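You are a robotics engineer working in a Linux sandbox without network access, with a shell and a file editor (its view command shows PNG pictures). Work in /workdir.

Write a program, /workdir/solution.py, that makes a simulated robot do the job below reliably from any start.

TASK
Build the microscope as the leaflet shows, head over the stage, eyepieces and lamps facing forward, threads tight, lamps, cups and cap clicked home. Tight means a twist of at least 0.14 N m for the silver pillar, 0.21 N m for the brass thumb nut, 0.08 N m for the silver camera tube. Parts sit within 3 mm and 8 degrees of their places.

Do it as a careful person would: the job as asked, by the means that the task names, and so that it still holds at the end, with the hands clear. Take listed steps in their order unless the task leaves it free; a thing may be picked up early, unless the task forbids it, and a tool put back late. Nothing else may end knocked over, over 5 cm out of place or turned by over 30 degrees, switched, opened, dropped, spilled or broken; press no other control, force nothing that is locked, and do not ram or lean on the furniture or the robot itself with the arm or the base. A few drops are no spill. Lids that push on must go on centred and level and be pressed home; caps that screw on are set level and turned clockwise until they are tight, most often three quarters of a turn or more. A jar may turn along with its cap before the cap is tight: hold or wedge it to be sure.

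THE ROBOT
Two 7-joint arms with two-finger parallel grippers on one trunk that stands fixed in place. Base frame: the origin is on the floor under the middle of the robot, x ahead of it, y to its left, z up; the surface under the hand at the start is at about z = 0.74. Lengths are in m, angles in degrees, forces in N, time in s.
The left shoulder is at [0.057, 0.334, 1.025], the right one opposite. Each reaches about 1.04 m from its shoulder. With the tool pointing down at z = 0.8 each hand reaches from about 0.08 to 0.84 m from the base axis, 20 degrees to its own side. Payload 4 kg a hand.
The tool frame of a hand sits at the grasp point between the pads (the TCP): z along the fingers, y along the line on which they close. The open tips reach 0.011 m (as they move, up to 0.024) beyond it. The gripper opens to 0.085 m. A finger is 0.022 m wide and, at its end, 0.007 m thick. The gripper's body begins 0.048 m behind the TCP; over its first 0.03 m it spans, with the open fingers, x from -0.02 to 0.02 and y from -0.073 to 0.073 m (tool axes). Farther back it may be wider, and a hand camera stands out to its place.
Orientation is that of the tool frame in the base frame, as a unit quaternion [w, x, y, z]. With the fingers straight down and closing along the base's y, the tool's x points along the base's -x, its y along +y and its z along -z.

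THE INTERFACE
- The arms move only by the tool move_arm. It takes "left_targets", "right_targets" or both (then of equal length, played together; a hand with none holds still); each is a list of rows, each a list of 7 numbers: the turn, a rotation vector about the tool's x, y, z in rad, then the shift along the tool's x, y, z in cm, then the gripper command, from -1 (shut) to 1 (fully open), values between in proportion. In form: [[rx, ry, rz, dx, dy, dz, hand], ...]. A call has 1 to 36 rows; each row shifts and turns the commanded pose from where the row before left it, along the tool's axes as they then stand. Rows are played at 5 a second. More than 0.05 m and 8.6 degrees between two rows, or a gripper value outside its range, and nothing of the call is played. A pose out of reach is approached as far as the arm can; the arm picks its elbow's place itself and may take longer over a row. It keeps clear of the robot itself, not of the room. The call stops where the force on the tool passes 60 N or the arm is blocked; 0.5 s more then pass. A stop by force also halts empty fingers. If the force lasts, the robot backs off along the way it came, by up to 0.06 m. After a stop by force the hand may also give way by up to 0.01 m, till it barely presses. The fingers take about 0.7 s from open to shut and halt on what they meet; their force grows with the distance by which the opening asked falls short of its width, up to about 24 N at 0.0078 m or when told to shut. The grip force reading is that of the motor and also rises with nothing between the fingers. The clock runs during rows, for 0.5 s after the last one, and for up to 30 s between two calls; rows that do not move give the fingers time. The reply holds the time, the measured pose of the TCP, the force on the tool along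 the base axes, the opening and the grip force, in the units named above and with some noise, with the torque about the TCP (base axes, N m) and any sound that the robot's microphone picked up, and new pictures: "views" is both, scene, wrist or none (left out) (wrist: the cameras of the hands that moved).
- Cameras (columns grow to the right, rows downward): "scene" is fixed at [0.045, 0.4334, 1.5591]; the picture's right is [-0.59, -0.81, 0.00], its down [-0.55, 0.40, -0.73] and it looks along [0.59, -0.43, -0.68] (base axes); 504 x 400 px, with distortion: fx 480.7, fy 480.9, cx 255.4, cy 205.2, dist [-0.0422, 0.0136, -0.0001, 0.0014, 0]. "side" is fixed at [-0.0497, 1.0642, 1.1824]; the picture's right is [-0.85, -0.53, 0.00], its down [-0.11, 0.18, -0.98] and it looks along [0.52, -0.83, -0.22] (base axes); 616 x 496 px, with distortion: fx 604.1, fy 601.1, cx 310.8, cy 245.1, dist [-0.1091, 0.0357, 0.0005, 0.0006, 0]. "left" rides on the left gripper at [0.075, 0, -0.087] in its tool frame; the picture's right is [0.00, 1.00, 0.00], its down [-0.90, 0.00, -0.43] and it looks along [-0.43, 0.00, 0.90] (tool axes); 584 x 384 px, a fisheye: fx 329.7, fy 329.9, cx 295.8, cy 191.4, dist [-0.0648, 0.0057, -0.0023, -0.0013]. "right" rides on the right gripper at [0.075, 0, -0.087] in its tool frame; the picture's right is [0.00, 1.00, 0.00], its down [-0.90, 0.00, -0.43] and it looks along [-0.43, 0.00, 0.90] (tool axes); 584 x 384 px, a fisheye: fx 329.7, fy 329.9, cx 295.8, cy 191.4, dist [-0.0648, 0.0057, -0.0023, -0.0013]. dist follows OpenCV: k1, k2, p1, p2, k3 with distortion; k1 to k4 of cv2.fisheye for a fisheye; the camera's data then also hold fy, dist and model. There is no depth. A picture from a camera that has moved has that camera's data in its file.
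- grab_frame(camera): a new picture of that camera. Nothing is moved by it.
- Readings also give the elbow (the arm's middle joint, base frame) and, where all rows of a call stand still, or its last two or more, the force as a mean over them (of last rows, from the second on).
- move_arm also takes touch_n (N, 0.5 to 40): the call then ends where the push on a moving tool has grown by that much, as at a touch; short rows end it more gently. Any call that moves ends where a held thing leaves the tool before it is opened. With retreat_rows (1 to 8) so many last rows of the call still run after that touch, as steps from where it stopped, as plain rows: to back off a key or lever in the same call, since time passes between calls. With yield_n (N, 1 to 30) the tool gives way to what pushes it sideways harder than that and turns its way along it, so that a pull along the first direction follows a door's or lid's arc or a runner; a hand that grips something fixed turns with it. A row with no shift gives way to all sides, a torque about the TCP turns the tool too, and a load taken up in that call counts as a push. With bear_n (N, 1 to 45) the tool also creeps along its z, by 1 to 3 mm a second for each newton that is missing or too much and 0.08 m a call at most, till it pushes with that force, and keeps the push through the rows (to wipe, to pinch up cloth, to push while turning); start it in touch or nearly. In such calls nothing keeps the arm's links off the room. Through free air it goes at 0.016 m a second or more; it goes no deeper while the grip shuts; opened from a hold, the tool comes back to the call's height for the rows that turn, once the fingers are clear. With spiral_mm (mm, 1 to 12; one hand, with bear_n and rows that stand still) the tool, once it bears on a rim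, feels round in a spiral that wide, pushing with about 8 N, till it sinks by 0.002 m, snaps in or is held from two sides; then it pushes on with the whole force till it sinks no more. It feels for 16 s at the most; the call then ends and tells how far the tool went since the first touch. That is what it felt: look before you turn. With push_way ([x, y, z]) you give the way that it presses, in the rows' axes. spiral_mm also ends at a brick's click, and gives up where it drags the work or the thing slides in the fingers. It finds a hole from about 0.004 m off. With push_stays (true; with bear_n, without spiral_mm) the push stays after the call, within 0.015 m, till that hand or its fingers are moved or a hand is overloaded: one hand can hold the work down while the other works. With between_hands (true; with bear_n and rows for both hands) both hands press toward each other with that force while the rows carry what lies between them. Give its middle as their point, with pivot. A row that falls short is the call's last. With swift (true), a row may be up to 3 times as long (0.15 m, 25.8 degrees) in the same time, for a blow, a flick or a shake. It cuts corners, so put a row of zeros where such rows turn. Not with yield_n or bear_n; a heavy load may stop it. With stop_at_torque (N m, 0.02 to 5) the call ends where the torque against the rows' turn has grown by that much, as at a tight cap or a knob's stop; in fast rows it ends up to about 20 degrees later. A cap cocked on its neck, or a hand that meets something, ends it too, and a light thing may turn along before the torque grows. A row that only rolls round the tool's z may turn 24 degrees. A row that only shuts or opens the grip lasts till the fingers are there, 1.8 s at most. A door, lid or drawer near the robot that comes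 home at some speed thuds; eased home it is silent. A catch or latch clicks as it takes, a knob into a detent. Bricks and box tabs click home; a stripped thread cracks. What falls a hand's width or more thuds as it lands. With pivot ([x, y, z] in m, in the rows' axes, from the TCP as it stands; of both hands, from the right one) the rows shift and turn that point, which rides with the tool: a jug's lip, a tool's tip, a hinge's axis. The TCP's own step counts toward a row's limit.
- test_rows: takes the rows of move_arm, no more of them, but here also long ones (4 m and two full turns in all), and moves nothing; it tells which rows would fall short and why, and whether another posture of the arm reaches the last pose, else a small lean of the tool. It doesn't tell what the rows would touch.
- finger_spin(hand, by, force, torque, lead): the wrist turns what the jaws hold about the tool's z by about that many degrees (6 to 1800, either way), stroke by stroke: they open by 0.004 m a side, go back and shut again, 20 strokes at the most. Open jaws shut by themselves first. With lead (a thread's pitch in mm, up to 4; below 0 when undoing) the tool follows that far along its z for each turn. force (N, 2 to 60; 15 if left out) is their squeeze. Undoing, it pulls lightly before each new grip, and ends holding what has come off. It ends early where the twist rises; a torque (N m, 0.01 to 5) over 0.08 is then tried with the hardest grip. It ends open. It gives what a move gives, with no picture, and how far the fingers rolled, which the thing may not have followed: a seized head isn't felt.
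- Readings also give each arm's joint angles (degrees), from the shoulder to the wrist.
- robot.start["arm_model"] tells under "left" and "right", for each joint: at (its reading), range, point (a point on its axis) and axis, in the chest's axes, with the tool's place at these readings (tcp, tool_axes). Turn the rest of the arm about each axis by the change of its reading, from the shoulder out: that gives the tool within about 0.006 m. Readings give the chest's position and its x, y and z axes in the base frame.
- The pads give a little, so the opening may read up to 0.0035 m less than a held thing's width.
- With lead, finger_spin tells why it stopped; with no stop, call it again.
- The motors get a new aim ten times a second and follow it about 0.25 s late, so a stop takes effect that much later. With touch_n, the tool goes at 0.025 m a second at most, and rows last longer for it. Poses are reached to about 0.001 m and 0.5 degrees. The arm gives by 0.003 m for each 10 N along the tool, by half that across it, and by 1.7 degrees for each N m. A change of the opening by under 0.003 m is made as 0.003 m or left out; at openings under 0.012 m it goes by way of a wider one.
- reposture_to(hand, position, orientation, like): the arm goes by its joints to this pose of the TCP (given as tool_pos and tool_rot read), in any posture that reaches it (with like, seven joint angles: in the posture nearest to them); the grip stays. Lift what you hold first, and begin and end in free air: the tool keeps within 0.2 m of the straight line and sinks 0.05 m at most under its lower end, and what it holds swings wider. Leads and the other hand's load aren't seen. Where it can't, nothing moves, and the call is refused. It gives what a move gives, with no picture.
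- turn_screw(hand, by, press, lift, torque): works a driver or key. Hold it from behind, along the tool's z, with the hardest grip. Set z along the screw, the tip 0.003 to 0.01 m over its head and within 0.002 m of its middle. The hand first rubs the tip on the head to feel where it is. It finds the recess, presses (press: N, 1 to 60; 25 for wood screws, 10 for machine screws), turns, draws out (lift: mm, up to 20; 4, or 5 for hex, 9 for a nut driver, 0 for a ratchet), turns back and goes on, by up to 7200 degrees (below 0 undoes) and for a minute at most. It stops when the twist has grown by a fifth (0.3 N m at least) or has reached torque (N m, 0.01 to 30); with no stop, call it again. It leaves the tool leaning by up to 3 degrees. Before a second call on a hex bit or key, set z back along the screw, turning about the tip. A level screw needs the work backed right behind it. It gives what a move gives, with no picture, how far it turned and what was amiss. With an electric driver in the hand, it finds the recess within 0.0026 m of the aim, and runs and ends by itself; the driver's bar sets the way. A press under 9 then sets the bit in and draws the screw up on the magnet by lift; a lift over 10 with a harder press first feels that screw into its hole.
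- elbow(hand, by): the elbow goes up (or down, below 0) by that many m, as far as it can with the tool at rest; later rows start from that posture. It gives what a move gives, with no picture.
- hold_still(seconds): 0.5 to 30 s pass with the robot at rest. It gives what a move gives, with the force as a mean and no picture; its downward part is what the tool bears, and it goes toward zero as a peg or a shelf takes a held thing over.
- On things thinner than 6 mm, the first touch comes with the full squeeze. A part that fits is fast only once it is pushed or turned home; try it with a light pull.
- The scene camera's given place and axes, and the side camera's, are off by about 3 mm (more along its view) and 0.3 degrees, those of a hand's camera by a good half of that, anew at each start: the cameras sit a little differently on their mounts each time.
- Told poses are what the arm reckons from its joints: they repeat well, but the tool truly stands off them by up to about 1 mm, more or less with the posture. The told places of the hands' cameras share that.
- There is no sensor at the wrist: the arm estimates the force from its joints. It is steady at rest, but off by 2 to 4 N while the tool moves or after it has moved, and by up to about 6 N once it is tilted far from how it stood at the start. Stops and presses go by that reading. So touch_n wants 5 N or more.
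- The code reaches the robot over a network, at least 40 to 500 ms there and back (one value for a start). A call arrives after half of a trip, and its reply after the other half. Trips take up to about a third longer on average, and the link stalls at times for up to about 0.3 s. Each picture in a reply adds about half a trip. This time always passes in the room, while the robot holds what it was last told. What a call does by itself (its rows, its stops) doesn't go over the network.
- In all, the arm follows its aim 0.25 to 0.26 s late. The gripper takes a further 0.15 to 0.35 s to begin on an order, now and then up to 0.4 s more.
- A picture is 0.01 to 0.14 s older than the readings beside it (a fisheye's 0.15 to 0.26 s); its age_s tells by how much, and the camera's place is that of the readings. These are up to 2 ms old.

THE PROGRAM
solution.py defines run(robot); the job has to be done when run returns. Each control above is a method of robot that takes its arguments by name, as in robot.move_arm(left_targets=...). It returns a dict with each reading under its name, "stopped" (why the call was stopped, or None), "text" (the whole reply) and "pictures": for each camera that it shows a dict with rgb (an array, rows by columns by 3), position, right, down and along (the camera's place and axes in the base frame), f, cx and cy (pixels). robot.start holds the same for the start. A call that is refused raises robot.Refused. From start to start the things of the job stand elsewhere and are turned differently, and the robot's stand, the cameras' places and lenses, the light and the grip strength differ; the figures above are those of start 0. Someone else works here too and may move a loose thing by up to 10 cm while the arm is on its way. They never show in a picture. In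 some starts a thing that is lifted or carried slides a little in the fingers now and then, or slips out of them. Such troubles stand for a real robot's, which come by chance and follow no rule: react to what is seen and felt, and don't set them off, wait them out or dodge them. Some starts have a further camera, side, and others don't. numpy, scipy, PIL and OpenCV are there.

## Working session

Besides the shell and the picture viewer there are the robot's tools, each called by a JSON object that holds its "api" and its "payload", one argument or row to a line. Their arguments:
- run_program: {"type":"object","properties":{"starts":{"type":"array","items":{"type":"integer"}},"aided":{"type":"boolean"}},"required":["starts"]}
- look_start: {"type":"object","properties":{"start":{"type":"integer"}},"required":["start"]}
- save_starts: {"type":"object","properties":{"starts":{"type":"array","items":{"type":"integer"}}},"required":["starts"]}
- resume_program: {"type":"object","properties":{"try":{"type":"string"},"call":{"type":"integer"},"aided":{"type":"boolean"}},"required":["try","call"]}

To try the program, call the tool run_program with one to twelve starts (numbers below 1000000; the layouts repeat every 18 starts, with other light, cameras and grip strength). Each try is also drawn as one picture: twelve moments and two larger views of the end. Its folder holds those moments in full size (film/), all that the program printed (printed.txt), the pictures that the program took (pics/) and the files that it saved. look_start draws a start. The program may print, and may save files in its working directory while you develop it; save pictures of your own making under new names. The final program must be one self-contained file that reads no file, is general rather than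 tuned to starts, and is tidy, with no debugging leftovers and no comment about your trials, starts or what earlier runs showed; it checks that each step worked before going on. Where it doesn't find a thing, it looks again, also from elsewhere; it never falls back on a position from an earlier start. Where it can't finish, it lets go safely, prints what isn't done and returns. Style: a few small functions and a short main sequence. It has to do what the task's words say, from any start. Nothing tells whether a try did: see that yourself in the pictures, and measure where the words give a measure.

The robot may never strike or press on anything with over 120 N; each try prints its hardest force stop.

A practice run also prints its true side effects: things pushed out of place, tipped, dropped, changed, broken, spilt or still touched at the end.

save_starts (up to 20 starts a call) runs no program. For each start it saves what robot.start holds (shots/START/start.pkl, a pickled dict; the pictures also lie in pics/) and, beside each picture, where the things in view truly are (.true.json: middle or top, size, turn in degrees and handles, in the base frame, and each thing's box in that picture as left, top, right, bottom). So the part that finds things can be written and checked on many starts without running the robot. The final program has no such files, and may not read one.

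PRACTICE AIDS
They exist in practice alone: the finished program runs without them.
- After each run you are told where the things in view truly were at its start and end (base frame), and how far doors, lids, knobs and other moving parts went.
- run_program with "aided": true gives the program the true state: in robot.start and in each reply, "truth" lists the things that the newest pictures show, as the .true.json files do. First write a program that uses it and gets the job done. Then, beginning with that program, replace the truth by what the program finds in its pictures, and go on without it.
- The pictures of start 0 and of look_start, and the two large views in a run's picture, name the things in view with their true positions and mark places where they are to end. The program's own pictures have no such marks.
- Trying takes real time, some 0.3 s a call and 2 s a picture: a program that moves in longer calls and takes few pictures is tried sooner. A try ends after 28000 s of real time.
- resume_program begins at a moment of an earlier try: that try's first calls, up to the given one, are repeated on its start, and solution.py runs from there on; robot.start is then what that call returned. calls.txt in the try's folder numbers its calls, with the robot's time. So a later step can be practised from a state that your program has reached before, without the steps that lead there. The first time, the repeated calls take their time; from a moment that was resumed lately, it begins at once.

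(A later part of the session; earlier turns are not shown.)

```bash
cd /workdir && cat src/g_job.py src/0_dbg.py
```

```text
# ---------------------------------------------------------------- handling a part

def ease(arm, T, force=7.0, length=0.002):
    """Goes slowly toward a pose until something is touched; returns how far from it the hand ends."""
    arm.play(steps(arm.T, T, length), touch_n=force)
    return gap(arm.T, T)


def shove(arm, T):
    """Moves something that resists toward a pose of the hand, and then stops pushing."""
    arm.play([*steps(arm.T, T, 0.005), T])
    arm.play([arm.T @ inv(T) @ arm.T])


def reach_for(bench, part, planner):
    """Brings an open hand before a part and makes sure that the part is there; returns the plan for it."""
    suspects = itertools.cycle([part.root(), part])
    for _ in range(4):
        plan = planner()
        if plan is None:
            return None
        arm, pictures = plan.arm, []
        part.put(plan.start, part.parent)
        arm.opening = plan.grip.opening
        dbg(f"  plan {part.kind} {arm.side} cost {plan.cost:.1f} tilt {angle(-plan.grip.T[:3, 2], UP):.0f} z {(plan.start @ plan.grip.T)[:3, 2].round(2)} x {(plan.start @ plan.grip.T)[:3, 0].round(2)}")  # DBG
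        for back in (2 * BACK, BACK):
            travel(bench, arm, arm.within_reach(part.T @ plan.grip.T @ pose(z=-back)))
            pictures.append(bench.look(arm))
            if not all(sight(bench, pictures, part)) and back == BACK:
                find_again(bench, next(suspects))
                break
            if gap(part.T, plan.start) > 0.012:
                break
        else:
            return plan
    raise Trouble(f"the {part.kind} does not stay where it is seen")


def close_in(arm, tool):
    """Brings the open fingers round a part."""
    arm.go(tool @ pose(z=-BACK), 0.01)
    if ease(arm, tool, length=0.004) > 0.0025:
        raise Trouble(f"the {arm.side} hand met something on its way in")
    arm.go(tool, exact=True)


def grasp(plan, part):
    close_in(plan.arm, part.T @ plan.grip.T)
    plan.arm.set_opening(0.0)
    dbg(f"   grasp w {plan.arm.width / MM:.1f} of {plan.grip.width / MM:.1f} F {plan.arm.force}")  # DBG
    if not -0.007 < plan.arm.width - plan.grip.width < 0.003:
        raise Trouble(f"the fingers did not close on the {part.kind} as they should")
    plan.arm.held_width = plan.arm.width


def release(arm):
    """Opens the fingers and draws the hand back."""
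    arm.steadies, arm.held_width = False, 0.0
    arm.set_opening(min(arm.width + 0.016, OPEN) if arm.opening == 0 else arm.opening)
    arm.play(arm.within_reach(steps(arm.T, arm.T @ pose(z=-BACK), 0.012)))


def pick_up(bench, plan, part):
    arm = plan.arm
    grasp(plan, part)
    part.put(arm.T @ inv(plan.grip.T), arm)
    part.likely, gripped = [part.T], part.place
    free = [(part, arm.T, freedom((1, 0.3, 1), (0.3, 1, 0.3)))]
    part.plainness = fit([bench.look(arm)], [part], bench.scene([part]), free, reaches=(6, 3))
    part.bias, part.place = inv(gripped) @ part.place, gripped
    arm.go(shifted(arm.T, 0.025 * UP), 0.005)
    dbg_drop(arm, part)  # DBG


def follow_slide(bench, picture, part):
    """Takes note if a picture plainly shows that a held part has slid down in the fingers."""
    def agreement(slide):
        part.put(shifted(T, slide) @ part.bias, arm)
        return fit([picture], [part], around, [(part, arm.T, freedom((0.4, 0.1, 0.4), (0, 0.5, 0)))], reaches=(3,))

    arm, T, around = part.parent, part.T, bench.scene([part])
    slides = [length * MM * way for way in (-UP, -T[:3, 2], arm.T[:3, 2]) for length in np.arange(3, 14, 1.5)]
    still, slid = agreement(0 * UP), [0.0]
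    if still < 0.45 * part.plainness:
        slid = [agreement(slide) for slide in slides]
    plain = max(slid) > max(0.6 * part.plainness, 2.5 * still, 0.15)
    dbg(f"   {'SLID' if plain else 'in hand'}[{len(DBG['looks']) - 1}] {part.plainness:.2f} {still:.2f} {max(slid):.2f}", (slides[np.argmax(slid)] / MM).round() if plain else '', f"w {arm.width / MM:.1f}")  # DBG
    part.put(shifted(T, slides[np.argmax(slid)] * plain), arm)


def free_spots(bench, part, rest, turns, keep_clear=()):
    """Poses for a part that rests in a given way on the table in front of the robot, with room all round."""
    scene = bench.scene(bench.riding(part))[1:] + list(keep_clear)
    facing = yaw_of(bench.one("base").T) + np.array(turns)
    spots = flat_poses(np.array(list(itertools.product(np.arange(0.36, 0.7, 0.03), np.arange(-0.39, 0.4, 0.03), facing)))) @ rest
    room = clearance(scene, np.array([apply(T, part_patches(part.kind).reshape(-1, 3)[::3]) for T in spots]), enough=0.08)
    wanted = [0.48, 0.2 if part.kind in ("head", "focus arm") and part.T[1, 3] > -0.1 else -0.2]
    order = np.argsort(norm(spots[:, :2, 3] - wanted) - 4 * room)
    return np.concatenate([alike(part.kind, T) for T in spots[order[:5 * len(turns)]]])


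def set_down(bench, part, T):
    arm = part.parent
    travel(bench, arm, shifted(T, 0.025 * UP) @ inv(part.place))
    follow_slide(bench, bench.look(arm), part)
    arm.go(shifted(T, 0.014 * UP) @ inv(part.place), 0.005)
    ease(arm, shifted(T, -0.003 * UP) @ inv(part.place), 5.0)
    part.put(T, None)
    release(arm)
    sight(bench, [bench.look(arm)], part)


def set_aside(bench, part, keep_clear=()):
    """Moves a part to a free spot where it is easy to take, and stands it up as far as one grip allows."""
    def planner():
        grips = grips_for(part)
        for rest in resting_poses(part.kind):
            for turns in ([0], range(45, 360, 45))[:1 if part.kind in ROUND and abs(rest[2, 2]) > 0.99 else 2]:
                plan = plan_grip(bench, part, grips, free_spots(bench, part, rest, turns, keep_clear), 0.025 * UP)
                if plan is not None:
                    return plan

    dbg("set aside", part.kind)  # DBG
    plan = reach_for(bench, part, planner)
    if plan is None:
        raise Trouble(f"no hand can take the {part.kind} where it is")
    pick_up(bench, plan, part)
    set_down(bench, part, plan.goal)


def put_back(bench, part):
    """Stands a held part on a free spot, if the grip on it allows that."""
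    arm = part.parent
    grip, spots = Grip(inv(part.place), arm.width, 0), free_spots(bench, part, np.eye(4), range(0, 360, 90))
    cost = rate_grips(arm, bench.obstacles(arm), [grip], spots, 0.025 * UP)[0]
    if np.isfinite(cost.min()) and part.kind not in ("clip", "lamp"):
        set_down(bench, part, spots[cost.argmin()])


# ---------------------------------------------------------------- the steps of the leaflet

@dataclass
class Seat:
    """Where a part belongs on its bearer, and how it gets there; lengths in mm."""
    kind: str
    bearer: str
    place: np.ndarray
    depth: float  # over this length it slides in or on
    above: float = 0.0  # it is let go this high: to drop the rest, or to stand on the start of its thread
    drops: bool = False
    clicks: bool = False
    lead: float = 0.0
    twist: float = 0.0  # N m, with a margin over what counts as tight
    steady: bool = False  # the other hand holds the head meanwhile
    part: Part = None
    turn: float = 0.0  # about its axis, as it suits the hand

    def pose(self, bench, height=0.0):
        return bench.one(self.bearer).T @ self.place @ at(z=height)


def leaflet():
    """The leaflet's steps, in their order."""
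    return [
        Seat("plate", "base", at(40, 0, 22), 2),
        *[Seat("clip", "base", at(-8, 20 * s, 22), 13) for s in BOTH],
        Seat("pillar", "base", at(-75, 0, 30), 13, above=6, lead=1.5, twist=0.3),
        *[Seat("lamp", "base", at(0, 66 * s, 22), 10, clicks=True) for s in BOTH],
        Seat("sleeve", "base", at(-75, 0, 30), 178),
        Seat("ring", "base", at(-75, 0, 125), 83, above=18, drops=True),
        Seat("focus arm", "base", at(-75, 0, 129), 79),
        Seat("washer", "base", at(-75, 0, 179), 29, above=4.5, drops=True),
        Seat("nut", "base", at(-75, 0, 181.5), 27, above=7.5, lead=1.25, twist=0.33),
        Seat("cap", "base", at(-75, 0, 199), 9, clicks=True),
        Seat("head", "focus arm", at(115, 0, -28), 50),
        Seat("tube", "head", at(-11, 0, 118), 9, above=3.8, lead=1.0, twist=0.2, steady=True),
        Seat("camera", "head", at(-11, 0, 146.5), 20, steady=True),
        *[Seat("eyepiece", "head", mouth @ at(z=-20), 20, steady=True) for mouth in EYE_TUBES],
        *[Seat("cup", "head", mouth @ at(z=24), 6, clicks=True, steady=True) for mouth in EYE_TUBES],
    ]


def workable(bench, B):
    """Whether the hands reach the top of the microscope if its base stands at B."""
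    right, over_pillar = bench.arms[0], B @ at(-75, 0, 275) @ DOWN
    leaning = pose(*over_pillar[:3, 3], 180 + np.degrees(np.arctan2(*(over_pillar[:3, 3] - right.shoulder)[1::-1])), 14) @ DOWN
    by_right = np.array([leaning, B @ at(29, 0, 328) @ DOWN, *[B @ at(100, 32 * s, 300) @ DOWN for s in BOTH]])
    return (right.span(by_right) < SPAN).all() and min(arm.span(over_pillar) for arm in bench.arms) < SPAN


def draw_near(bench):
    """Slides the base along itself toward the robot until the hands reach the top of the microscope."""
    base = bench.one("base")
    for _ in range(3):
        way = -np.sign(base.T[0, 0]) * base.T[:3, 0]
        far = next((d for d in np.arange(0, 0.25, 0.005) if workable(bench, shifted(base.T, d * way))), 0)
        dbg(f"draw near {far:.3f} from", base.T[:2, 3].round(3), f"{yaw_of(base.T):.1f}")  # DBG
        if far == 0:
            return
        track = [shifted(base.T, d * way) for d in np.linspace(0, far + 0.012, 3)]
        swept = [solid for T in track for solid in placed(SHAPES["base"][:1], T)]
        for part in bench.parts:
            if part.parent is None and part.kind in KIT and clearance(swept[1:], apply(part.T, part_patches(part.kind))).min() < 0.012:
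                set_aside(bench, part, swept)
        boss = [Grip(at(-75, yaw=turn) @ grip.T, grip.width, grip.cost) for grip in GRIPS["base"] for turn in ALL_ROUND]
        plan = reach_for(bench, base, lambda: plan_grip(bench, base, boss, shifted(base.T, (far + 0.012) * way)[None]))
        grasp(plan, base)
        shove(plan.arm, shifted(plan.arm.T, (far + 0.012) * way))
        base.put(plan.arm.T @ inv(plan.grip.T), None)
        release(plan.arm)
        picture = bench.look(plan.arm)
        best_of(bench, [picture], base, [pose(*base.T[:2, 3], TABLE, yaw_of(base.T)) @ at(-75, yaw=turn) @ at(75) for turn in (-6, -3, 0, 3, 6)])


def take(bench, seat):
    """Picks up a step's part by a grip that also suits its seat; tells whether there was such a grip."""
    def planner():
        T = seat.pose(bench, seat.above) @ at(yaw=12 * (seat.kind == "focus arm"))
        return plan_grip(bench, part, grips_for(part), alike(part.kind, T), (seat.depth - seat.above + 14) * MM * T[:3, 2])

    part = seat.part
    plan = reach_for(bench, part, planner)
    if plan is not None:
        seat.turn = yaw_of(inv(seat.pose(bench)) @ plan.goal)
        pick_up(bench, plan, part)
    return plan is not None


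def over_seat(bench, seat, height):
    """The pose of the hand that holds a step's part so many mm over its seat."""
    return seat.pose(bench, height) @ at(yaw=seat.turn) @ inv(seat.part.place)


def height_of(bench, seat):
    """How many mm a step's part is short of where it is to be let go."""
    return (inv(seat.pose(bench, seat.above)) @ seat.part.T)[2, 3] / MM


def lower(bench, seat):
    """Lowers a held part until it is well past the rim of its seat, feeling round for the way in if need be."""
    arm, axis = seat.part.parent, seat.pose(bench)[:3, 2]
    inside = np.clip(seat.depth - seat.above - 5, 3.5 if seat.clicks else 2, 12)
    for spiral in (4, 6, None):
        ease(arm, shifted(arm.T, -axis * (height_of(bench, seat) + 3 * (not seat.drops)) * MM), 6.0)
        if height_of(bench, seat) > inside:
            follow_slide(bench, bench.look(arm), seat.part)
        dbg(f"   short {height_of(bench, seat):.1f}", dbg_off(seat.pose(bench, seat.above) @ at(yaw=seat.turn), seat.part.T))  # DBG
        if height_of(bench, seat) < inside:
            return
        if spiral:
            arm.play([arm.T] * 5, bear_n=8, spiral_mm=spiral, push_way=[float(v) for v in -axis @ arm.T[:3, :3]])
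    if not seat.clicks or height_of(bench, seat) > 15:
        raise Trouble(f"the {seat.kind} does not go on")


def press_home(bench, seat, heard):
    arm = seat.part.parent
    for force in (10, 15, 20, 26):
        if arm.clicks == heard:
            ease(arm, shifted(arm.T, -0.012 * seat.pose(bench)[:3, 2]), force, 0.001)
            dbg(f"   press {force} F {arm.force}", dbg_off(seat.pose(bench) @ at(yaw=seat.turn), seat.part.T))  # DBG
    if arm.clicks == heard:
        raise Trouble(f"the {seat.kind} does not click")


def put_on(bench, seat):
    """Brings a held part over its seat, lets it down there and lets go."""
    part, arm, bearer = seat.part, seat.part.parent, bench.one(seat.bearer)
    travel(bench, arm, over_seat(bench, seat, seat.depth + 14))
    picture, heard = bench.look(arm), arm.clicks
    follow_slide(bench, picture, part)
    if not sight(bench, [picture], bearer)[0]:
        put_back(bench, part)
        find_again(bench, bench.one("base"))
        raise Trouble("the base is not where it was")
    home = seat.pose(bench, seat.above * (not seat.drops)) @ at(yaw=seat.turn)
    part.likely.append(home)
    arm.go(over_seat(bench, seat, seat.depth + 9), 0.005, exact=True)
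    try:
        lower(bench, seat)
        if seat.clicks:
            press_home(bench, seat, heard)
    except Trouble:
        arm.go(over_seat(bench, seat, seat.depth + 14), 0.005)
        put_back(bench, part)
        raise
    stuck = [part.T] * int(height_of(bench, seat) > 3 and not seat.clicks)
    part.put(home, bearer)
    release(arm)
    picture = bench.look(arm)
    if stuck:
        best_of(bench, [picture], part, [home] + stuck, freedom((0.3, 0.3, 0.5), (0, 0, 2)))
        if gap(part.T, home) > 0.003:
            raise Trouble(f"the {part.kind} is stuck")
    part.built_in = True
    sight(bench, [picture], part)
    dbg("  seated", dbg_off(seat.pose(bench), part.T))  # DBG


def steady(bench, arm):
    """Has an arm take hold of the head, bring it exactly over the stage, and keep it there."""
    head = bench.one("head")
    if not arm.steadies:
        plan = reach_for(bench, head, lambda: plan_grip(bench, head, HEAD_HOLDS, arms=[arm]))
        if plan is None:
            raise Trouble(f"the {arm.side} hand cannot hold the head")
        grasp(plan, head)
        arm.steadies = True
        by = inv(head.T) @ bench.one("base").T @ at(40, 0, 101)
        dbg("   steady", dbg_off(np.eye(4), by))  # DBG
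        arm.go(head.T @ shifted(by, [0, 0, -by[2, 3]]) @ inv(head.T) @ arm.T, 0.002)
        head.parent.place, head.place = at(-75, 0, 129), at(115, 0, -28)


def tighten(bench, seat):
    """Screws a part down from above until a second try turns it no further."""
    part = seat.part
    upright = [grip for grip in GRIPS[part.kind] if grip.T[2, 2] < -0.999 and grip.cost < 3]
    plan = reach_for(bench, part, lambda: plan_grip(bench, part, upright))
    if plan is None:
        raise Trouble(f"no hand reaches the {part.kind} from above")
    arm, rolled = plan.arm, 0
    close_in(arm, part.T @ plan.grip.T)
    while rolled < 360 * (seat.above / seat.lead + 3):
        reply = arm.call("finger_spin", hand=arm.side, by=720, force=30, torque=seat.twist, lead=seat.lead)
        dbg("   spin", reply["fingers rolled"], (reply["stopped"] or "")[:30], f"z {arm.T[2, 3] / MM:.1f}")  # DBG
        rolled += max(reply["fingers rolled"], 90)
        if reply["fingers rolled"] < 12 and "torque asked" in reply["text"]:
            break
    else:
        raise Trouble(f"the {part.kind} does not get tight")
    part.put(seat.pose(bench), part.parent)
    arm.opening = arm.width
    release(arm)
    sight(bench, [bench.look(arm)], part)
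    dbg("  tight", dbg_off(seat.pose(bench), part.T))  # DBG


def align(bench, seat):
    """Turns a clip or a lamp in its socket until it faces forward."""
    part = seat.part
    for _ in range(3):
        if abs(yaw_of(inv(seat.pose(bench)) @ part.T)) < 4:
            return
        plan = reach_for(bench, part, lambda: plan_grip(bench, part, GRIPS[part.kind], seat.pose(bench)[None]))
        if plan is None:
            break
        grasp(plan, part)
        turned = part.T @ at(yaw=-yaw_of(inv(seat.pose(bench)) @ part.T))
        plan.arm.go(turned @ plan.grip.T, 0.002)
        part.put(turned, part.parent)
        release(plan.arm)
        sight(bench, [bench.look(plan.arm)], part)
        dbg("  aligned", dbg_off(seat.pose(bench), part.T))  # DBG
    raise Trouble(f"the {part.kind} does not face forward")


def let_go_of_head(bench):
    for arm in bench.arms:
        if arm.steadies:
            release(arm)
            sight(bench, [bench.look(arm)], bench.one("head"))
            dbg("head", dbg_off(bench.one("base").T @ at(40, 0, 101), bench.one("head").T))  # DBG


def build_in(bench, seat):
    """One step of the leaflet, from wherever an earlier attempt has left it."""
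    dbg("STEP", seat.kind)  # DBG
    part = seat.part = seat.part or next(part for part in bench.all(seat.kind) if not part.built_in)
    for _ in range(4):
        if seat.steady:
            steady(bench, bench.arms[1])
        if part.built_in or part.parent in bench.arms or take(bench, seat):
            break
        let_go_of_head(bench)
        set_aside(bench, part)
    else:
        raise Trouble(f"no hand can bring the {part.kind} to its place")
    if not part.built_in:
        put_on(bench, seat)
    if seat.lead:
        tighten(bench, seat)
    if seat.kind in ("clip", "lamp"):
        align(bench, seat)


def recover(bench):
    """After a mishap: frees the hands that hold nothing, and finds what they have lost."""
    for arm in bench.arms:
        arm.call("hold_still", seconds=1)
        if arm.has_lost_hold() or not (arm.steadies or bench.riding(arm)):
            release(arm)
            for part in bench.riding(arm):
                part.put(pose(*part.T[:2, 3], TABLE), None)
                find_again(bench, part)


def insist(bench, action, *arguments):
    """Tries an action several times, putting things right in between."""
    for attempt in range(6):
        try:
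            if attempt:
                recover(bench)
            return action(bench, *arguments)
        except Trouble as trouble:
            dbg("TROUBLE", trouble)  # DBG
            if attempt == 5:
                raise


def withdraw(bench):
    let_go_of_head(bench)
    for arm in bench.arms:
        travel(bench, arm, arm.rest)


def run(robot):
    bench = Bench(robot)
    try:
        survey(bench)
        bench.one("base").built_in = True
        insist(bench, draw_near)
        for seat in leaflet():
            insist(bench, build_in, seat)
        insist(bench, withdraw)
        dbg("DONE")  # DBG
    except Exception:  # DBG
        dbg(traceback.format_exc()); print(traceback.format_exc()[-100:])  # DBG
    dbg_save(bench)  # DBG
import pickle, time, traceback
DBG = dict(clock=0, looks=[], truth=None)
def dbg(*a):
    with open('log.txt', 'a') as f: print(f"{DBG['clock']:.0f}", *a, file=f)
def dbg_reply(arm, r):
    DBG['clock'] = r['clock']; DBG['last'] = r
    extra = [l[:110] for l in r['text'].split('\n') if not l.startswith(('left_', 'right_', 'clock', 'chest', 'strokes', 'fingers rolled')) and 'joints allow' not in l and 'hardest press' not in l and 'stops so far' not in l and 'out of reach, approached as far as the arm can: row 1' not in l and not l.startswith('truth') and 'changed by as much' not in l and l.strip()]
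    if extra: dbg('   !', arm.side[0], *extra)
DBG_NAMES={'microscope base':'base','black stage plate':'plate','stage clip':'clip','blue spacer sleeve':'sleeve','red thrust ring':'ring','focus arm':'focus arm','steel washer':'washer','microscope head':'head','green eyepiece camera':'camera','eyepiece':'eyepiece','spot lamp':'lamp','silver pillar':'pillar','brass thumb nut':'nut'}
def dbg_truth(bench, truth):
    for t in truth or []:
        kind = DBG_NAMES.get(t['name'])
        if not bench.all(kind): continue
        pts = part_patches(kind).reshape(-1, 3); mid = (pts.min(0) + pts.max(0)) / 2
        part = min(bench.all(kind), key=lambda p: norm(apply(p.T, mid) - t['centre']))
        d = np.r_[(t['centre'] - apply(part.T, mid)) / MM, t.get('tilt', 0) - angle(part.T[:3, 2], UP), 0 if kind in ROUND else wrap(t['yaw'] - 90 - yaw_of(part.T))]
        d[2] += 3 * (kind == 'base')
        if (abs(d - getattr(part, 'dbg_d', 0)) > (2.5 if part.parent in bench.arms or part.built_in else 4)).any():
            part.dbg_d = d; dbg(f"   TRUTH[{len(DBG['looks'])}]", kind, 'held' if part.parent in bench.arms else 'in' if part.built_in else 'loose', d.round().astype(int))
def dbg_look(bench, arm, shot, truth):
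    other = bench.other(arm); dbg_truth(bench, truth)
    DBG['looks'].append(dict(truth=truth, clock=DBG['clock'], side=arm.side, T=arm.T, q=arm.q, width=arm.width, mount=arm.mount, oT=other.T, oq=other.q, owidth=other.width, shot={k: v for k, v in shot.items() if k != 'rgb'},
        parts=[(p.kind, p.T, bench.parts.index(p.parent) if p.parent in bench.parts else getattr(p.parent, 'side', None), p.built_in) for p in bench.parts]))
def dbg_save(bench):
    pickle.dump(DBG['looks'], open('looks.pkl', 'wb'))
    r = bench.robot.grab_frame(camera='scene'); pickle.dump(r.get('truth'), open('end.pkl', 'wb')); dbg_truth(bench, r.get('truth'))
def dbg_off(A, B):
    D = inv(A) @ B
    return ' '.join(f'{v:.1f}' for v in D[:3, 3] / MM) + ' | ' + ' '.join(f'{v:.1f}' for v in np.degrees(turn_of(D)))
DROP = []
def dbg_drop(arm, part):
    if part.kind in DROP and not getattr(part, 'dbg_dropped', 0):
        part.dbg_dropped = 1; r = np.random.default_rng(int(DBG['clock'] * 10))
        h = r.uniform(0.0, 0.04); dbg('DROP', part.kind, round(h / MM + 25))
        arm.go(shifted(arm.T, h * UP) @ pose(pitch=r.uniform(-5, 5), roll=r.uniform(-8, 8)))
        held, arm.held_width, arm.opening = arm.held_width, 0, min(arm.width + 0.01, OPEN)
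        arm.play([shifted(arm.T, np.r_[r.normal(0, 0.002, 2), 0.004] * k) for k in range(1, 5)])
        arm.held_width, arm.opening = held, 0
        arm.play([arm.T]); arm.play([arm.T] * 3)
```

```bash
cd /workdir && cat sm.py lg.sh; cat dev.py vw.py; for s in 105 106; do N=99 python3 sm.py 26 $s | tail -n +18 | cut -c1-200; done
```

```text
import sys,glob,re
# sm.py RUN [starts] : anomalies only
run=int(sys.argv[1]); dirs=[f'runs/{run:03d}_start{s}' for s in sys.argv[2:]] or sorted(glob.glob(f'runs/{run:03d}_start*'))
def num(s): return [float(x) for x in re.findall(r'-?\d+\.?\d*',s)]
for d in dirs:
    print('==',d.split('start')[1]); step=''; out=[]; nfind=0
    for l in open(d+'/log.txt'):
        l=re.sub(r'\s+',' ',l.strip()).replace('[ ','[').replace(' ]',']').replace('-0.0','0').replace(' 0.0 ',' 0 '); t,_,r=l.partition(' ')
        if r.startswith('STEP'): step=r[5:]; continue
        keep=r.startswith(('TROUBLE','SLID','find_again','set aside','DONE','DROP','aligned','head ')) and not r.startswith('head [') or 'Error' in l
        if r.startswith('TRUTH'): keep=True; r=r[5:]
        if r.startswith('!') and 'hardest' not in r[:14] and 'since the first' not in r and 'snap' not in r and 'touch' not in r and 'torque asked' not in r and 'spiral' not in r and 'bore on' not in r and 'felt' not in r: keep=True
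        if r.startswith('way') and num(r)[0]>1.6: keep=True
        if r.startswith(('seated','tight')):
            v=num(r); keep=max(abs(v[0]),abs(v[1]))>1.5 or (abs(v[2])>2.2 and not(r.startswith('seated') and step in('pillar','nut','tube')))
        if r.startswith('sight'):
            v=num(r.split(']')[1]); keep=v[1]<0.2 or v[0]<0.3; r=r.split(' :')[0]
        if nfind and re.match(r'[a-z ]+ \[.*tilt',r): keep=True
        nfind+=r.startswith('find_again')
        if keep:
            s=f'{step}: {r[:110]}'
            if out and out[-1][1]==s: out[-1][2]+=1
            else: out.append([t,s,1])
    for t,s,n in out[:int(__import__("os").environ.get("N",28))]: print(t,s,f'x{n}'*(n>1))
#!/bin/bash
# lg.sh RUN START [from-regex]
f=/workdir/runs/$(printf %03d $1)_start$2/log.txt
grep -v -E '^\s+(File|~|\^)|Traceback' $f | sed -n "/${3:-draw near}/,\$p" | sed 's/  */ /g; s/\[ /[/g; s/ \]/]/g; s/-0\.0 /0 /g; s/ 0\.0/ 0/g' | cut -c1-170
import re,pickle,time,types,glob,sys,geo
exec(''.join(open(f).read() for f in sorted(glob.glob('/workdir/src/[0a-z]_*.py'))))
def dbg(*a): print(*a)
np.set_printoptions(precision=2,suppress=True,linewidth=220)
NAMES={'microscope base':'base','black stage plate':'plate','stage clip':'clip','blue spacer sleeve':'sleeve','red thrust ring':'ring','focus arm':'focus arm','steel washer':'washer','microscope head':'head','green eyepiece camera':'camera','eyepiece':'eyepiece','spot lamp':'lamp','silver pillar':'pillar','brass thumb nut':'nut'}
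STARTS=[0,1,2,3,5,6,7,8,10,12,14,16]
def truth_parts(truth):
    out=[]
    for t in truth:
        k=NAMES.get(t['name'])
        if k in (None,'plate','clip','washer','lamp'): continue
        T=pose(*t['centre'][:2],TABLE,t['yaw']-90)
        if k=='ring':
            tray=Part('tray',T); out+=[tray]+[Part(n,T@p,tray) for n,p in ON_TRAY]
        elif k=='pillar': foot=Part('foot',T); out+=[foot,Part(k,T@at(z=8),foot)]
        else: out.append(Part(k,T@at({'focus arm':-64.5,'head':-8}.get(k,0))))
    return out
def dataset(st,use_tool=False):
    log=pickle.load(open(f'/workdir/runs/019_start{st}/log.pkl','rb')); R=types.SimpleNamespace(start=geo.start(st))
    arms={s:Arm(R,s) for s in ('left','right')}; pics=[]
    for l in log:
        A=arms[l['side']]; O=arms['left' if l['side']=='right' else 'right']
        A.T,A.q=l['T'],l['q']; O.T,O.q=O.rest,O.rest_joints
        p=Picture(l['pic'],A,placed(hand_shape(OPEN),A.T)+O.body()); p.raw=l['pic']['rgb']
        if use_tool: p.told=A.T@LENS_PLACE
        pics.append(p)
    import json
    truth=json.load(open(f'/workdir/shots/{st}/pics/000_scene.true.json'))['things']
    for l in log:
        for t in l['truth']:
            if not any(t['name']==u['name'] and norm(np.subtract(t['centre'],u['centre']))<0.005 for u in truth): truth.append(t)
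    return arms,pics,truth_parts(truth)
def overlay(p,parts,around=None,k=2,crop=None,raw=None):
    im=np.nan_to_num(p.rgb,nan=0) if raw is None else raw
    im=cv2.resize((255*(im/255.)**0.7).astype(np.uint8)[:,:,::-1],None,fx=k,fy=k,interpolation=cv2.INTER_CUBIC)
    scene=(around or TABLE_TOP)+[s for q in parts for s in q.scene()]
    for q in parts:
        e=Edges(p,q,scene,3); o,m=e.match(np.zeros(len(e.points)),0.8)
        for uv,mm in zip(p.project(e.points),m):
            u,v=np.round((uv+.5)*k-.5).astype(int); cv2.circle(im,(int(u),int(v)),1 if k>2 else 0,(0,255,0) if mm>0.5 else (0,255,255) if mm>0.2 else (0,0,255),-1)
    if crop is not None:
        c,r=crop; u,v=np.round(p.project(np.array([c]))[0]*k).astype(int); r=int(r*k); im=cv2.copyMakeBorder(im,r,r,r,r,0); u=np.clip(u,0,584*k); v=np.clip(v,0,384*k); im=im[v:v+2*r,u:u+2*r]
    return im
def sheet(ims,cols,out='v/a.png'):
    ims=list(ims)
    while len(ims)%cols: ims.append(ims[0]*0)
    cv2.imwrite(out,np.vstack([np.hstack(ims[i:i+cols]) for i in range(0,len(ims),cols)]))
class Fake: Refused=KeyError
def looks_of(run,st):
    d=f'/workdir/runs/{run:03d}_start{st}'; L=pickle.load(open(d+'/looks.pkl','rb'))
    fs=[f for f in sorted(glob.glob(d+'/pics/*.png'),key=lambda f:int(f.split('/')[-1].split('_')[0])) if '/000_' not in f and 'scene' not in f.split('/')[-1]]
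    assert len(fs)==len(L),(len(fs),len(L))
    for l,f in zip(L,fs): l['file']=f
    return L
def bench_of(st,l):
    R=Fake(); R.start=geo.start(st%18); b=Bench(R); arms={a.side:a for a in b.arms}
    A=arms[l['side']]; O=b.other(A); A.T,A.q,A.width,A.mount=l['T'],l['q'],l['width'],l['mount']; O.T,O.q,O.width=l['oT'],l['oq'],l['owidth']
    b.parts=[Part(k,T) for k,T,_,_ in l['parts']]
    for p,(k,T,par,built) in zip(b.parts,l['parts']):
        p.built_in=built
        if par is not None: p.put(T,arms[par] if isinstance(par,str) else b.parts[par])
    for p,(k,T,par,built) in zip(b.parts,l['parts']): p.put(T,p.parent)
    b.wall=min([b.wall]+[p.T[1,3]-0.13 for p in b.parts])
    return b,A
def picture_of(b,l):
    A=[a for a in b.arms if a.side==l['side']][0]; O=b.other(A); keep=(A.T,A.q,A.width,O.T,O.q,O.width)
    A.T,A.q,A.width=l['T'],l['q'],l['width']; O.T,O.q,O.width=l['oT'],l['oq'],l['owidth']
    raw=cv2.imread(l['file'])[:,:,::-1].copy()
    p=Picture(dict(l['shot'],rgb=raw),A,placed(hand_shape(A.width),A.T)+O.body()); p.raw=raw
    A.T,A.q,A.width,O.T,O.q,O.width=keep
    return p
from dev import *
# vw.py run:start:look:kind[:n] ... ; crops round a part with model edges
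def crop(spec,r=100,k=2,only=False):
    run,st,i,kind,*n=spec.split(':'); L=looks_of(int(run),int(st)); l=L[int(i)]; b,A=bench_of(int(st),l); p=picture_of(b,l)
    cands=b.all(kind.replace('_',' ')); part=min(cands,key=lambda q:gap(q.T,A.T))
    c=apply(part.T,part_patches(part.kind).reshape(-1,3).mean(0))
    im=overlay(p,[part],around=b.scene([part]),k=k,crop=(c,r),raw=p.raw); cv2.putText(im,spec,(4,14),0,0.5,(0,255,255),1); return im
if __name__=='__main__':
    a=[x for x in sys.argv[1:] if ':' in x]; o=[int(x) for x in sys.argv[1:] if ':' not in x]; r,k,c=o+[70,3,4][len(o):]
    sheet([crop(s,r,k) for s in a],min(c,len(a)))
953 washer: find_again washer [0.634 036 0.74] 
966 washer: [81] washer loose [10 -26 9 0 0] 
974 washer: washer [0.645 062 0.748] 0 tilt 0 [0.71 0.56 0.25] 
984 washer: [84] washer loose [-1 0 1 0 0] 
994 washer: washer [0.645 062 0.748] -0 tilt 0 [0.55 0.54 0.13] 
994 washer: washer [0.645 062 0.748] -0 tilt 3 [0.54 0.54 0.54] 
1355 nut: [99] focus arm in [-2 5 1 0 -4] 
1364 cap: [100] focus arm in [0 0 1 0 1] 
1364 cap: [100] lamp in [0 0 2 0 3] 
1470 tube: [111] plate in [-2 3 0 0 0] 
1470 tube: [111] clip in [-1 2 0 0 0] 
1470 tube: [111] sleeve in [-2 3 0 0 0] 
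1470 tube: [111] lamp in [-2 2 2 0 -1] 
1488 tube: [112] focus arm in [-1 -2 -1 0 4] 
1488 tube: [112] head in [-2 -5 -1 0 0] 
1488 tube: head 0.4 4.2 -0.2 | 0 0.0 -0.6 
1488 tube: set aside tube 
1496 tube: [113] head in [-1 -1 -1 0 0] 
1556 tube: [119] focus arm in [0 0 -1 0 1] 
1556 tube: [119] lamp in [0 2 2 0 -3] 
1556 tube: [119] lamp in [0 0 2 0 1] 
1606 tube: [124] lamp in [-1 0 2 0 1] 
1662 tube: TROUBLE the tube does not go on 
1715 tube: [135] plate in [-1 0 0 0 0] 
1715 tube: [135] clip in [0 -1 0 0 0] 
1715 tube: [135] sleeve in [-1 0 0 0 0] 
1842 tube: [136] clip in [0 -2 0 0 3] 
1842 tube: [136] lamp in [0 -1 2 0 -2] 
1932 eyepiece: [146] clip in [0 0 0 0 -1] 
1932 eyepiece: [146] head in [0 0 2 0 0] 
1932 eyepiece: [146] camera in [0 1 3 0 0] 
1967 eyepiece: [150] eyepiece held [1 0 -3 0 0] 
1974 eyepiece: [151] head in [0 0 2 0 3] 
1998 eyepiece: [152] eyepiece loose [2 -1 2 0 0] 
1998 eyepiece: eyepiece [0.491 0.045 0.972] -18 tilt 35 [0.65 0.22] 
1998 eyepiece: TROUBLE the eyepiece is stuck 
2042 eyepiece: [155] eyepiece held [1 0 -2 -1 0] 
2048 eyepiece: [156] eyepiece held [-2 1 -4 -14 0] 
2048 eyepiece: sight[156] head 0.51 0.15 
2055 eyepiece: [157] camera in [0 4 3 0 0] 
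2083 eyepiece: [159] eyepiece loose [2 0 2 0 0] 
2092 cup: [160] head in [0 0 2 0 -1] 
2092 cup: [160] camera in [0 1 3 0 0] 
2092 cup: [160] eyepiece in [0 0 0 0 0] 
2138 cup: [164] head in [0 1 2 0 -4] 
2138 cup: [164] eyepiece in [3 3 0 0 0] 
2163 cup: [165] head in [0 0 2 0 1] 
2163 cup: [165] eyepiece in [0 0 0 0 0] 
2163 cup: sight[165] cup 0.25 0.25 
2166 cup: sight[166] cup 0.19 0.22 
2166 cup: find_again cup [0.458 -0.341 0.74] 
2181 cup: cup [0.459 -0.339 0.74] -0 tilt 0 [0.46 0.46 0.38] 
2200 cup: cup [0.458 -0.34 0.74] -0 tilt 0 [0.47 0.46 0.33] 
2200 cup: cup [0.459 -0.34 0.735] 0 tilt 6 [0.52 0.48 0.42] 
2216 cup: sight[173] cup 0.26 0.26 
2218 cup: sight[174] cup 0.21 0.22 
2218 cup: find_again cup [0.458 -0.34 0.74] 
2233 cup: cup [0.458 -0.34 0.74] 0 tilt 0 [0.45 0.45 0.38] 
2252 cup: cup [0.458 -0.34 0.74] 0 tilt 0 [0.45 0.45 0.32] 
2252 cup: cup [0.459 -0.339 0.736] -0 tilt 8 [0.46 0.46 0.4] 
2270 cup: sight[181] cup 0.25 0.26 
2274 cup: sight[182] cup 0.20 0.21 
2274 cup: find_again cup [0.458 -0.341 0.74] 
2290 cup: cup [0.458 -0.339 0.74] 0 tilt 0 [0.46 0.45 0.38] 
2309 cup: cup [0.458 -0.34 0.74] 0 tilt 0 [0.45 0.45 0.31] 
2309 cup: cup [0.458 -0.34 0.735] 0 tilt 5 [0.51 0.47 0.4] 
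2322 cup: sight[189] cup 0.25 0.25 
2326 cup: sight[190] cup 0.19 0.22 
2326 cup: find_again cup [0.457 -0.341 0.74] 
2341 cup: cup [0.458 -0.339 0.74] 0 tilt 0 [0.46 0.46 0.38] 
2358 cup: cup [0.458 -0.34 0.74] 0 tilt 0 [0.46 0.46 0.33] 
2358 cup: cup [0.459 -0.34 0.735] 0 tilt 7 [0.51 0.47 0.41] 
2358 cup: TROUBLE the cup does not stay where it is seen 
2378 cup: sight[197] cup 0.26 0.26 
2382 cup: sight[198] cup 0.20 0.22 
2382 cup: find_again cup [0.457 -0.341 0.74] 
2397 cup: cup [0.458 -0.339 0.74] 60 tilt 0 [0.47 0.46 0.38] 
2416 cup: cup [0.457 -0.34 0.74] 60 tilt 0 [0.46 0.46 0.33] 
2416 cup: cup [0.459 -0.34 0.736] 60 tilt 8 [0.48 0.46 0.42] 
2431 cup: sight[205] cup 0.25 0.25 
2434 cup: sight[206] cup 0.19 0.21 
2434 cup: find_again cup [0.458 -0.341 0.74] 
2449 cup: cup [0.458 -0.339 0.74] 0 tilt 0 [0.47 0.46 0.38] 
398 pillar: sight[54] pillar 0.50 0.17 
426 pillar: sight[57] pillar 0.55 0.16 
688 sleeve: way r risk 2.06 legs [2, 9, 7, 3] 
807 focus arm: set aside focus arm 
807 focus arm: TROUBLE no hand can take the focus arm where it is 
820 focus arm: set aside focus arm 
820 focus arm: TROUBLE no hand can take the focus arm where it is 
832 focus arm: set aside focus arm 
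832 focus arm: TROUBLE no hand can take the focus arm where it is 
845 focus arm: set aside focus arm 
845 focus arm: TROUBLE no hand can take the focus arm where it is 
857 focus arm: set aside focus arm 
857 focus arm: TROUBLE no hand can take the focus arm where it is 
869 focus arm: ! l left hand out of reach, approached as far as the arm can: row 2 (row 2: joint 6 at its end (1 is at the sh 
869 focus arm: set aside focus arm 
869 focus arm: TROUBLE no hand can take the focus arm where it is 
```

```bash
cd /workdir && ./lg.sh 26 105 "STEP head" | head -150 | cut -c1-150
```

```text
1401 STEP head
1401 plan head left cost 1.4 tilt 0 z [-0. -0. -1.] x [0.01 1. -0.]
1412 sight[105] head 0.42 0.43 : -0.1 0.5 0 | 0 0 0.5 : -0.2 0 0 | 0 0 0.1
1414 sight[106] head 0.39 0.38 : -0.1 -0.1 0 | 0 0 0 : -0.1 0 0 | 0 0 -0.0
1424 grasp w 55.9 of 56.0 F [2.7 1. -0.1]
1439 in hand[108] 0.23 0.22 00 w 55.9
1439 sight[108] focus arm 0.58 0.45 : 0 -0.8 0 | 0 0 -0.2 : 0.1 0 -0.8 | 0 0 -0.2
1451 short 0.7 -0.5 -0.6 0.7 | -0.1 0.2 -0.2
1455 sight[109] head 0.56 0.37 : 0.2 -0.6 0 | 0 0 -1.0 : 0.1 0.2 0.6 | 0 0 0.2
1455 seated 0.1 0.2 0.6 | 0 0 -0.5
1455 STEP tube
1455 plan head left cost 2.8 tilt 75 z [0.19 -0.95 -0.26] x [-0.05 0.25 -0.97]
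1467 sight[110] head 0.51 0.43 : -1.2 2.7 0 | 0 0 0.2 : 0.3 -0.1 0 | 0 0 -0.2
1470 TRUTH[111] plate in [-2 3 0 0 0]
1470 TRUTH[111] clip in [-1 2 0 0 0]
1470 TRUTH[111] sleeve in [-2 3 0 0 0]
1470 TRUTH[111] lamp in [-2 2 2 0 -1]
1470 sight[111] head 0.48 0.41 : 0.1 -0.2 0 | 0 0 -0.3 : 0.3 -0.5 0.2 | 0 0 -0.2
1482 grasp w 55.9 of 56.0 F [4.3 -1.8 -0.7]
1482 steady -2.5 -20.8 1.0 | 0 0 -9.6
1488 TRUTH[112] focus arm in [-1 -2 -1 0 4]
1488 TRUTH[112] head in [-2 -5 -1 0 0]
1488 sight[112] head 0.45 0.36 : 0.8 4.3 0 | 0 0 -0.3 : 0.4 0.1 -0.2 | 0 0 -0.2
1488 head 0.4 4.2 -0.2 | 0 0 -0.6
1488 set aside tube
1488 plan tube left cost 0.8 tilt 30 z [0.5 0. -0.87] x [0.87 0. 0.5]
1496 TRUTH[113] head in [-1 -1 -1 0 0]
1496 sight[113] tube 0.35 0.37 : 0.5 -1.6 0 | 0 0 0 : 0 -0.2 0 | 0 0 -0.0
1499 sight[114] tube 0.32 0.36 : -0.4 -0.6 0 | 0 0 0 : -0.9 -0.9 0 | 0 0 -0.0
1508 grasp w 29.9 of 29.0 F [1.4 0.6 0.1]
1528 in hand[116] 0.39 0.21 00 w 29.7
1537 sight[117] tube 0.36 0.37 : -0.7 -0.8 0 | 0 0 0 : -0.1 -0.2 0 | 0 0 -0.0
1537 plan head left cost 2.4 tilt 75 z [0.01 -0.97 -0.26] x [-0. 0.26 -0.97]
1553 sight[118] head 0.57 0.53 : 0.4 -0.1 0 | 0 0 0.9 : 0.1 0 0 | 0 0 -0.2
1556 TRUTH[119] focus arm in [0 0 -1 0 1]
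1556 TRUTH[119] lamp in [0 2 2 0 -3]
1556 TRUTH[119] lamp in [0 0 2 0 1]
1556 sight[119] head 0.51 0.44 : 0 0.5 0 | 0 0 -0.3 : 0.1 0.2 -0.1 | 0 0 -0.2
1567 grasp w 55.9 of 56.0 F [1.5 -1.6 -1.4]
1567 steady -0.5 -6.3 0.3 | 0 0 0.1
1568 plan tube right cost 1.0 tilt 15 z [-0.19 0.18 -0.97] x [-0.7 0.67 0.26]
1576 sight[120] tube 0.42 0.42 : -0.9 2.4 0 | 0 0 0 : 0 0 0 | 0 0 -0.0
1581 sight[121] tube 0.33 0.35 : -0.7 -0.6 0 | 0 0 0 : -0.1 -0.5 0 | 0 0 -0.0
1590 grasp w 29.7 of 29.0 F [1.4 -0.3 0.9]
1600 in hand[123] 0.38 0.12 0.27 w 28.8
1600 sight[123] head 0.58 0.45 : -0.9 1.2 0 | 0 0 -0.2 : 0 0 -0.7 | 0 0 0.4
1606 TRUTH[124] lamp in [-1 0 2 0 1]
1606 in hand[124] 0.38 0.17 00 w 28.8
1606 short 12.8 -0.3 -0.2 12.8 | 0.2 -0.1 0.1
1624 ! r the right tool went since the first touch: [-0.0001, -0.0001, -0.0015]
1626 in hand[125] 0.38 0.16 0.29 w 28.8
1626 short 11.5 -0.5 -0.1 11.5 | 0.1 0.1 -0.8
1643 ! r the right tool went since the first touch: [-0.002, 0001, -0.0006]
1645 in hand[126] 0.38 0.19 00 w 28.8
1645 short 10.4 0.1 -1.4 10.4 | 0.9 0.4 -1.3
1655 in hand[127] 0.38 0.15 0.33 w 28.8
1662 sight[128] tube 0.40 0.40 : 1.2 0 0 | 0 0 0 : 0 0 0 | 0 0 0
1662 TROUBLE the tube does not go on
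1669 STEP tube
1669 plan tube right cost 0.9 tilt 15 z [-0.19 0.18 -0.97] x [-0.7 0.67 0.26]
1671 sight[129] tube 0.38 0.38 : -0.2 1.0 0 | 0 0 0 : 0 0.1 0 | 0 0 0
1674 sight[130] tube 0.38 0.39 : 0.1 -0.6 0 | 0 0 0 : 0 -0.1 0 | 0 0 -0.0
1684 grasp w 28.8 of 29.0 F [2.4 1.1 1.1]
1695 in hand[132] 0.33 0.14 0.16 w 28.8
1695 sight[132] head 0.58 0.43 : 0.6 0.1 0 | 0 0 0.6 : 0.2 0.1 -0.2 | 0 0 -0.1
1702 short 1.4 -0.4 -0.7 1.4 | 0.1 0.1 -0.1
1705 sight[133] tube 0.53 0.37 : -0.4 -0.6 0 | 0 0 0 : 0.1 -0.1 -0.5 | 0 0 -0.0
1705 seated 0.2 0.1 3.3 | 0 0 75.0
1705 plan tube right cost 1.0 tilt 0 z [-0. -0. -1.] x [1. 03 -0.]
1711 sight[134] tube 0.48 0.31 : -0.7 0 0 | 0 0 -0.3 : 0 -0.2 -0.3 | 0 0 -0.0
1715 TRUTH[135] plate in [-1 0 0 0 0]
1715 TRUTH[135] clip in [0 -1 0 0 0]
1715 TRUTH[135] sleeve in [-1 0 0 0 0]
1715 sight[135] tube 0.42 0.24 : 0.3 0.7 0 | 0 0 -0.8 : 0.1 0.1 -0.6 | 0 0 -0.0
1784 spin 720.0 z 1008.4
1827 ! r stopped: the twist at the wrist rose to the torque asked for
1827 spin 349.0 the twist at the wrist rose to z 1009.0
1839 ! r stopped: the twist at the wrist rose to the torque asked for
1839 spin 0 the twist at the wrist rose to z 1009.3
1842 TRUTH[136] clip in [0 -2 0 0 3]
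1842 TRUTH[136] lamp in [0 -1 2 0 -2]
1842 sight[136] tube 0.49 0.33 : 0.2 -0.5 0 | 0 0 0.5 : 0 0 -0.7 | 0 0 -0.0
1842 tight 0 0 -0.7 | 0 0 -0.0
1842 STEP camera
1842 plan camera right cost 0.7 tilt 15 z [-0.07 0.25 -0.97] x [-0.25 0.93 0.26]
1850 sight[137] camera 0.78 0.78 : 0.4 -0.4 0 | 0 0 0 : 0 0 0 | 0 0 0
1854 sight[138] camera 0.67 0.60 : 0.2 0.1 0 | 0 0 0 : 0.2 0.1 0 | 0 0 -0.0
1864 grasp w 43.2 of 43.6 F [0.9 0.3 1.8]
1874 in hand[140] 0.50 0.56 00 w 43.2
1874 sight[140] head 0.53 0.37 : 0 0.8 0 | 0 0 0.2 : 0.1 0 0 | 0 0 -0.0
1882 short -0.1 -0.1 -0.3 -0.1 | 0.1 0 -0.1
1885 sight[141] camera 0.57 0.67 : -0.2 -0.4 0 | 0 0 -0.2 : 0.3 -0.1 -1.5 | 0 0 0
1885 seated 0.2 0.2 -1.5 | 0 0 60.0
1885 STEP eyepiece
1885 plan eyepiece right cost 0.9 tilt 30 z [0.43 0.25 -0.87] x [0.75 0.43 0.5]
1892 sight[142] eyepiece 0.49 0.49 : 0.7 0.3 0 | 0 0 0 : 0 0 0 | 0 0 -0.0
1895 sight[143] eyepiece 0.58 0.66 : -0.2 0 0 | 0 0 0 : 0 0 0 | 0 0 0
1905 grasp w 28.8 of 28.8 F [1.8 0.4 0.2]
1920 in hand[145] 0.61 0.67 00 w 28.8
1920 sight[145] head 0.52 0.29 : -0.4 0.3 0 | 0 0 -1.1 : 0.1 0.1 -2.0 | 0 0 0.8
1928 short 2.9 0.4 0.2 2.9 | -0.3 -0.2 -0.2
1932 TRUTH[146] clip in [0 0 0 0 -1]
1932 TRUTH[146] head in [0 0 2 0 0]
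1932 TRUTH[146] camera in [0 1 3 0 0]
1932 sight[146] eyepiece 0.45 0.69 : 0 0.2 -0.1 | -0.1 -0.1 -0.1 : 0.3 0.1 1.2 | 0 0 -0.0
1932 seated -0.3 0.1 1.2 | 0 0 135.0
1932 STEP eyepiece
1932 plan eyepiece right cost 0.9 tilt 15 z [-0.07 0.25 -0.97] x [-0.25 0.93 0.26]
1942 sight[147] eyepiece 0.74 0.74 : 0.2 -0.3 0 | 0 0 0 : 0 0 0 | 0 0 0
1945 sight[148] eyepiece 0.68 0.60 : -0.1 0.1 0 | 0 0 0 : -0.1 0.1 0 | 0 0 0
1954 grasp w 28.8 of 28.8 F [1.4 -0.6 1.5]
1967 TRUTH[150] eyepiece held [1 0 -3 0 0]
1967 in hand[150] 0.47 0.19 0.32 w 28.8
1967 sight[150] head 0.51 0.21 : 0.6 0.6 0 | 0 0 -1.4 : 0 -0.1 -0.3 | 0 0 -1.5
1974 TRUTH[151] head in [0 0 2 0 3]
1974 in hand[151] 0.47 0.15 0.33 w 28.8
1974 short 20.3 1.8 -0.2 20.3 | 0.5 -0.4 -0.1
1994 ! r the right tool went since the first touch: [0.002, -0.0037, -0.0009]
1995 short 3.2 3.1 0 3.2 | 1.6 0 1.5
1998 TRUTH[152] eyepiece loose [2 -1 2 0 0]
1998 eyepiece [0.491 045 0.972] -18 tilt 35 [0.65 0.22]
1998 TROUBLE the eyepiece is stuck
2005 STEP eyepiece
2005 plan eyepiece right cost 1.0 tilt 15 z [0.36 07 -0.93] x [-0.91 0.25 -0.33]
2027 sight[153] eyepiece 0.50 0.68 : 0.8 0.6 -0.7 | 0.9 0.3 1.3 : -0.2 0 0 | 0 0 -0.0
2031 sight[154] eyepiece 0.49 0.56 : -0.2 -0.1 0.1 | -0.1 0 -0.1 : -0.5 0 0.2 | 0 0 -0.0
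2042 grasp w 28.8 of 28.8 F [1.6 0.4 1.8]
2042 TRUTH[155] eyepiece held [1 0 -2 -1 0]
2048 TRUTH[156] eyepiece held [-2 1 -4 -14 0]
2048 in hand[156] 0.26 07 0.17 w 28.8
2048 sight[156] head 0.51 0.15 : -0.2 1.5 0 | 0 0 -0.6 : 0 0 0.3 | 0 0 -0.7
2055 TRUTH[157] camera in [0 4 3 0 0]
2055 in hand[157] 0.26 0.10 0.16 w 28.8
2055 short 22.5 0.3 -0.1 22.5 | -0.2 0.1 0.3
2068 ! r the right tool went since the first touch: [0.0136, -0.0027, -0.0028] stopped in row 5 (right hand): it sank and bears again, or is held from
2069 in hand[158] 0.26 09 0.17 w 28.8
2069 short 12.2 10.0 1.4 12.2 | 0.4 0.3 0.1
2078 ! r the right tool went since the first touch: [-0.0005, 0001, -0.008] stopped in row 5 (right hand): it sank and bears again, or is held from tw
2080 short 2.8 5.7 0.6 2.8 | 0.8 -0.1 0.8
2083 TRUTH[159] eyepiece loose [2 0 2 0 0]
2083 sight[159] eyepiece 0.46 0.58 : 2.5 0.9 -1.8 | 2.6 0.8 3.9 : 0.4 0.6 1.7 | 0 0 0
2083 seated -0.5 -0.5 1.7 | 0 0 163.8
2083 STEP cup
2083 plan cup right cost 2.0 tilt 15 z [-0.13 0.22 -0.97] x [-0.48 0.84 0.26]
2092 TRUTH[160] head in [0 0 2 0 -1]
2092 TRUTH[160] camera in [0 1 3 0 0]
2092 TRUTH[160] eyepiece in [0 0 0 0 0]
2092 sight[160] cup 0.33 0.33 : 0.4 -0.4 0 | 0 0 0 : 0 0 0 | 0 0 -0.0
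2095 sight[161] cup 0.30 0.26 : -0.1 0 0 | 0 0 0 : 0 0 0 | 0 0 -0.0
2105 grasp w 30.4 of 36.0 F [2.8 1.4 0.]
```

```bash
cd /workdir && for d in runs/02[3456]_start*; do n=$(ls $d/pics/*.png | wc -l); a=$(stat -c %Y $d/pics/*.png | sort -n | head -1); b=$(stat -c %Y $d/pics/*.png | sort -n | tail -1); echo $d pics $n calls $(wc -l < $d/calls.txt) first $(date -d @$a +%T) last $(date -d @$b +%T) log $(date -d @$(stat -c %Y $d/log.txt) +%T) clock $(tail -1 $d/log.txt | cut -d' ' -f1) $(grep -E '^[0-9]+ ' $d/log.txt | tail -1 | cut -d' ' -f1); done; nproc; free -g | head -2; ls runs/026_start105
```

```text
runs/023_start8 pics 2 calls 50 first 00:00:00 last 00:00:00 log clock
runs/024_start8 pics 2 calls 57 first 00:00:00 last 00:00:00 log clock
runs/025_start101 pics 128 calls 727 first 00:00:00 last 00:00:00 log 11:31:51 clock 1597 1597
runs/025_start102 pics 121 calls 692 first 00:00:00 last 00:00:00 log 11:23:37 clock 1580 1580
runs/025_start103 pics 106 calls 616 first 00:00:00 last 00:00:00 log 11:20:31 clock 1343 1343
runs/025_start104 pics 127 calls 734 first 00:00:00 last 00:00:00 log 11:21:56 clock 1453 1453
runs/026_start105 pics 362 calls 1704 first 00:00:00 last 00:00:00 log 13:52:10 clock 3426
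runs/026_start106 pics 87 calls 481 first 00:00:00 last 00:00:00 log 11:56:30 clock 869
runs/026_start107 pics 135 calls 818 first 00:00:00 last 00:00:00 log 12:16:13 clock 1895 1895
runs/026_start108 pics 112 calls 702 first 00:00:00 last 00:00:00 log 12:08:36 clock 1471
2
               total        used        free      shared  buff/cache   available
Mem:               3           0           3           0           0           3
calls.txt
end.pkl
film
film.png
log.txt
looks.pkl
pics
printed.txt
solution.pystat: cannot statx 'runs/023_start8/log.txt': No such file or directory
date: invalid date ‘@’
tail: cannot open 'runs/023_start8/log.txt' for reading: No such file or directory
grep: runs/023_start8/log.txt: No such file or directory
stat: cannot statx 'runs/024_start8/log.txt': No such file or directory
date: invalid date ‘@’
tail: cannot open 'runs/024_start8/log.txt' for reading: No such file or directory
grep: runs/024_start8/log.txt: No such file or directory
```

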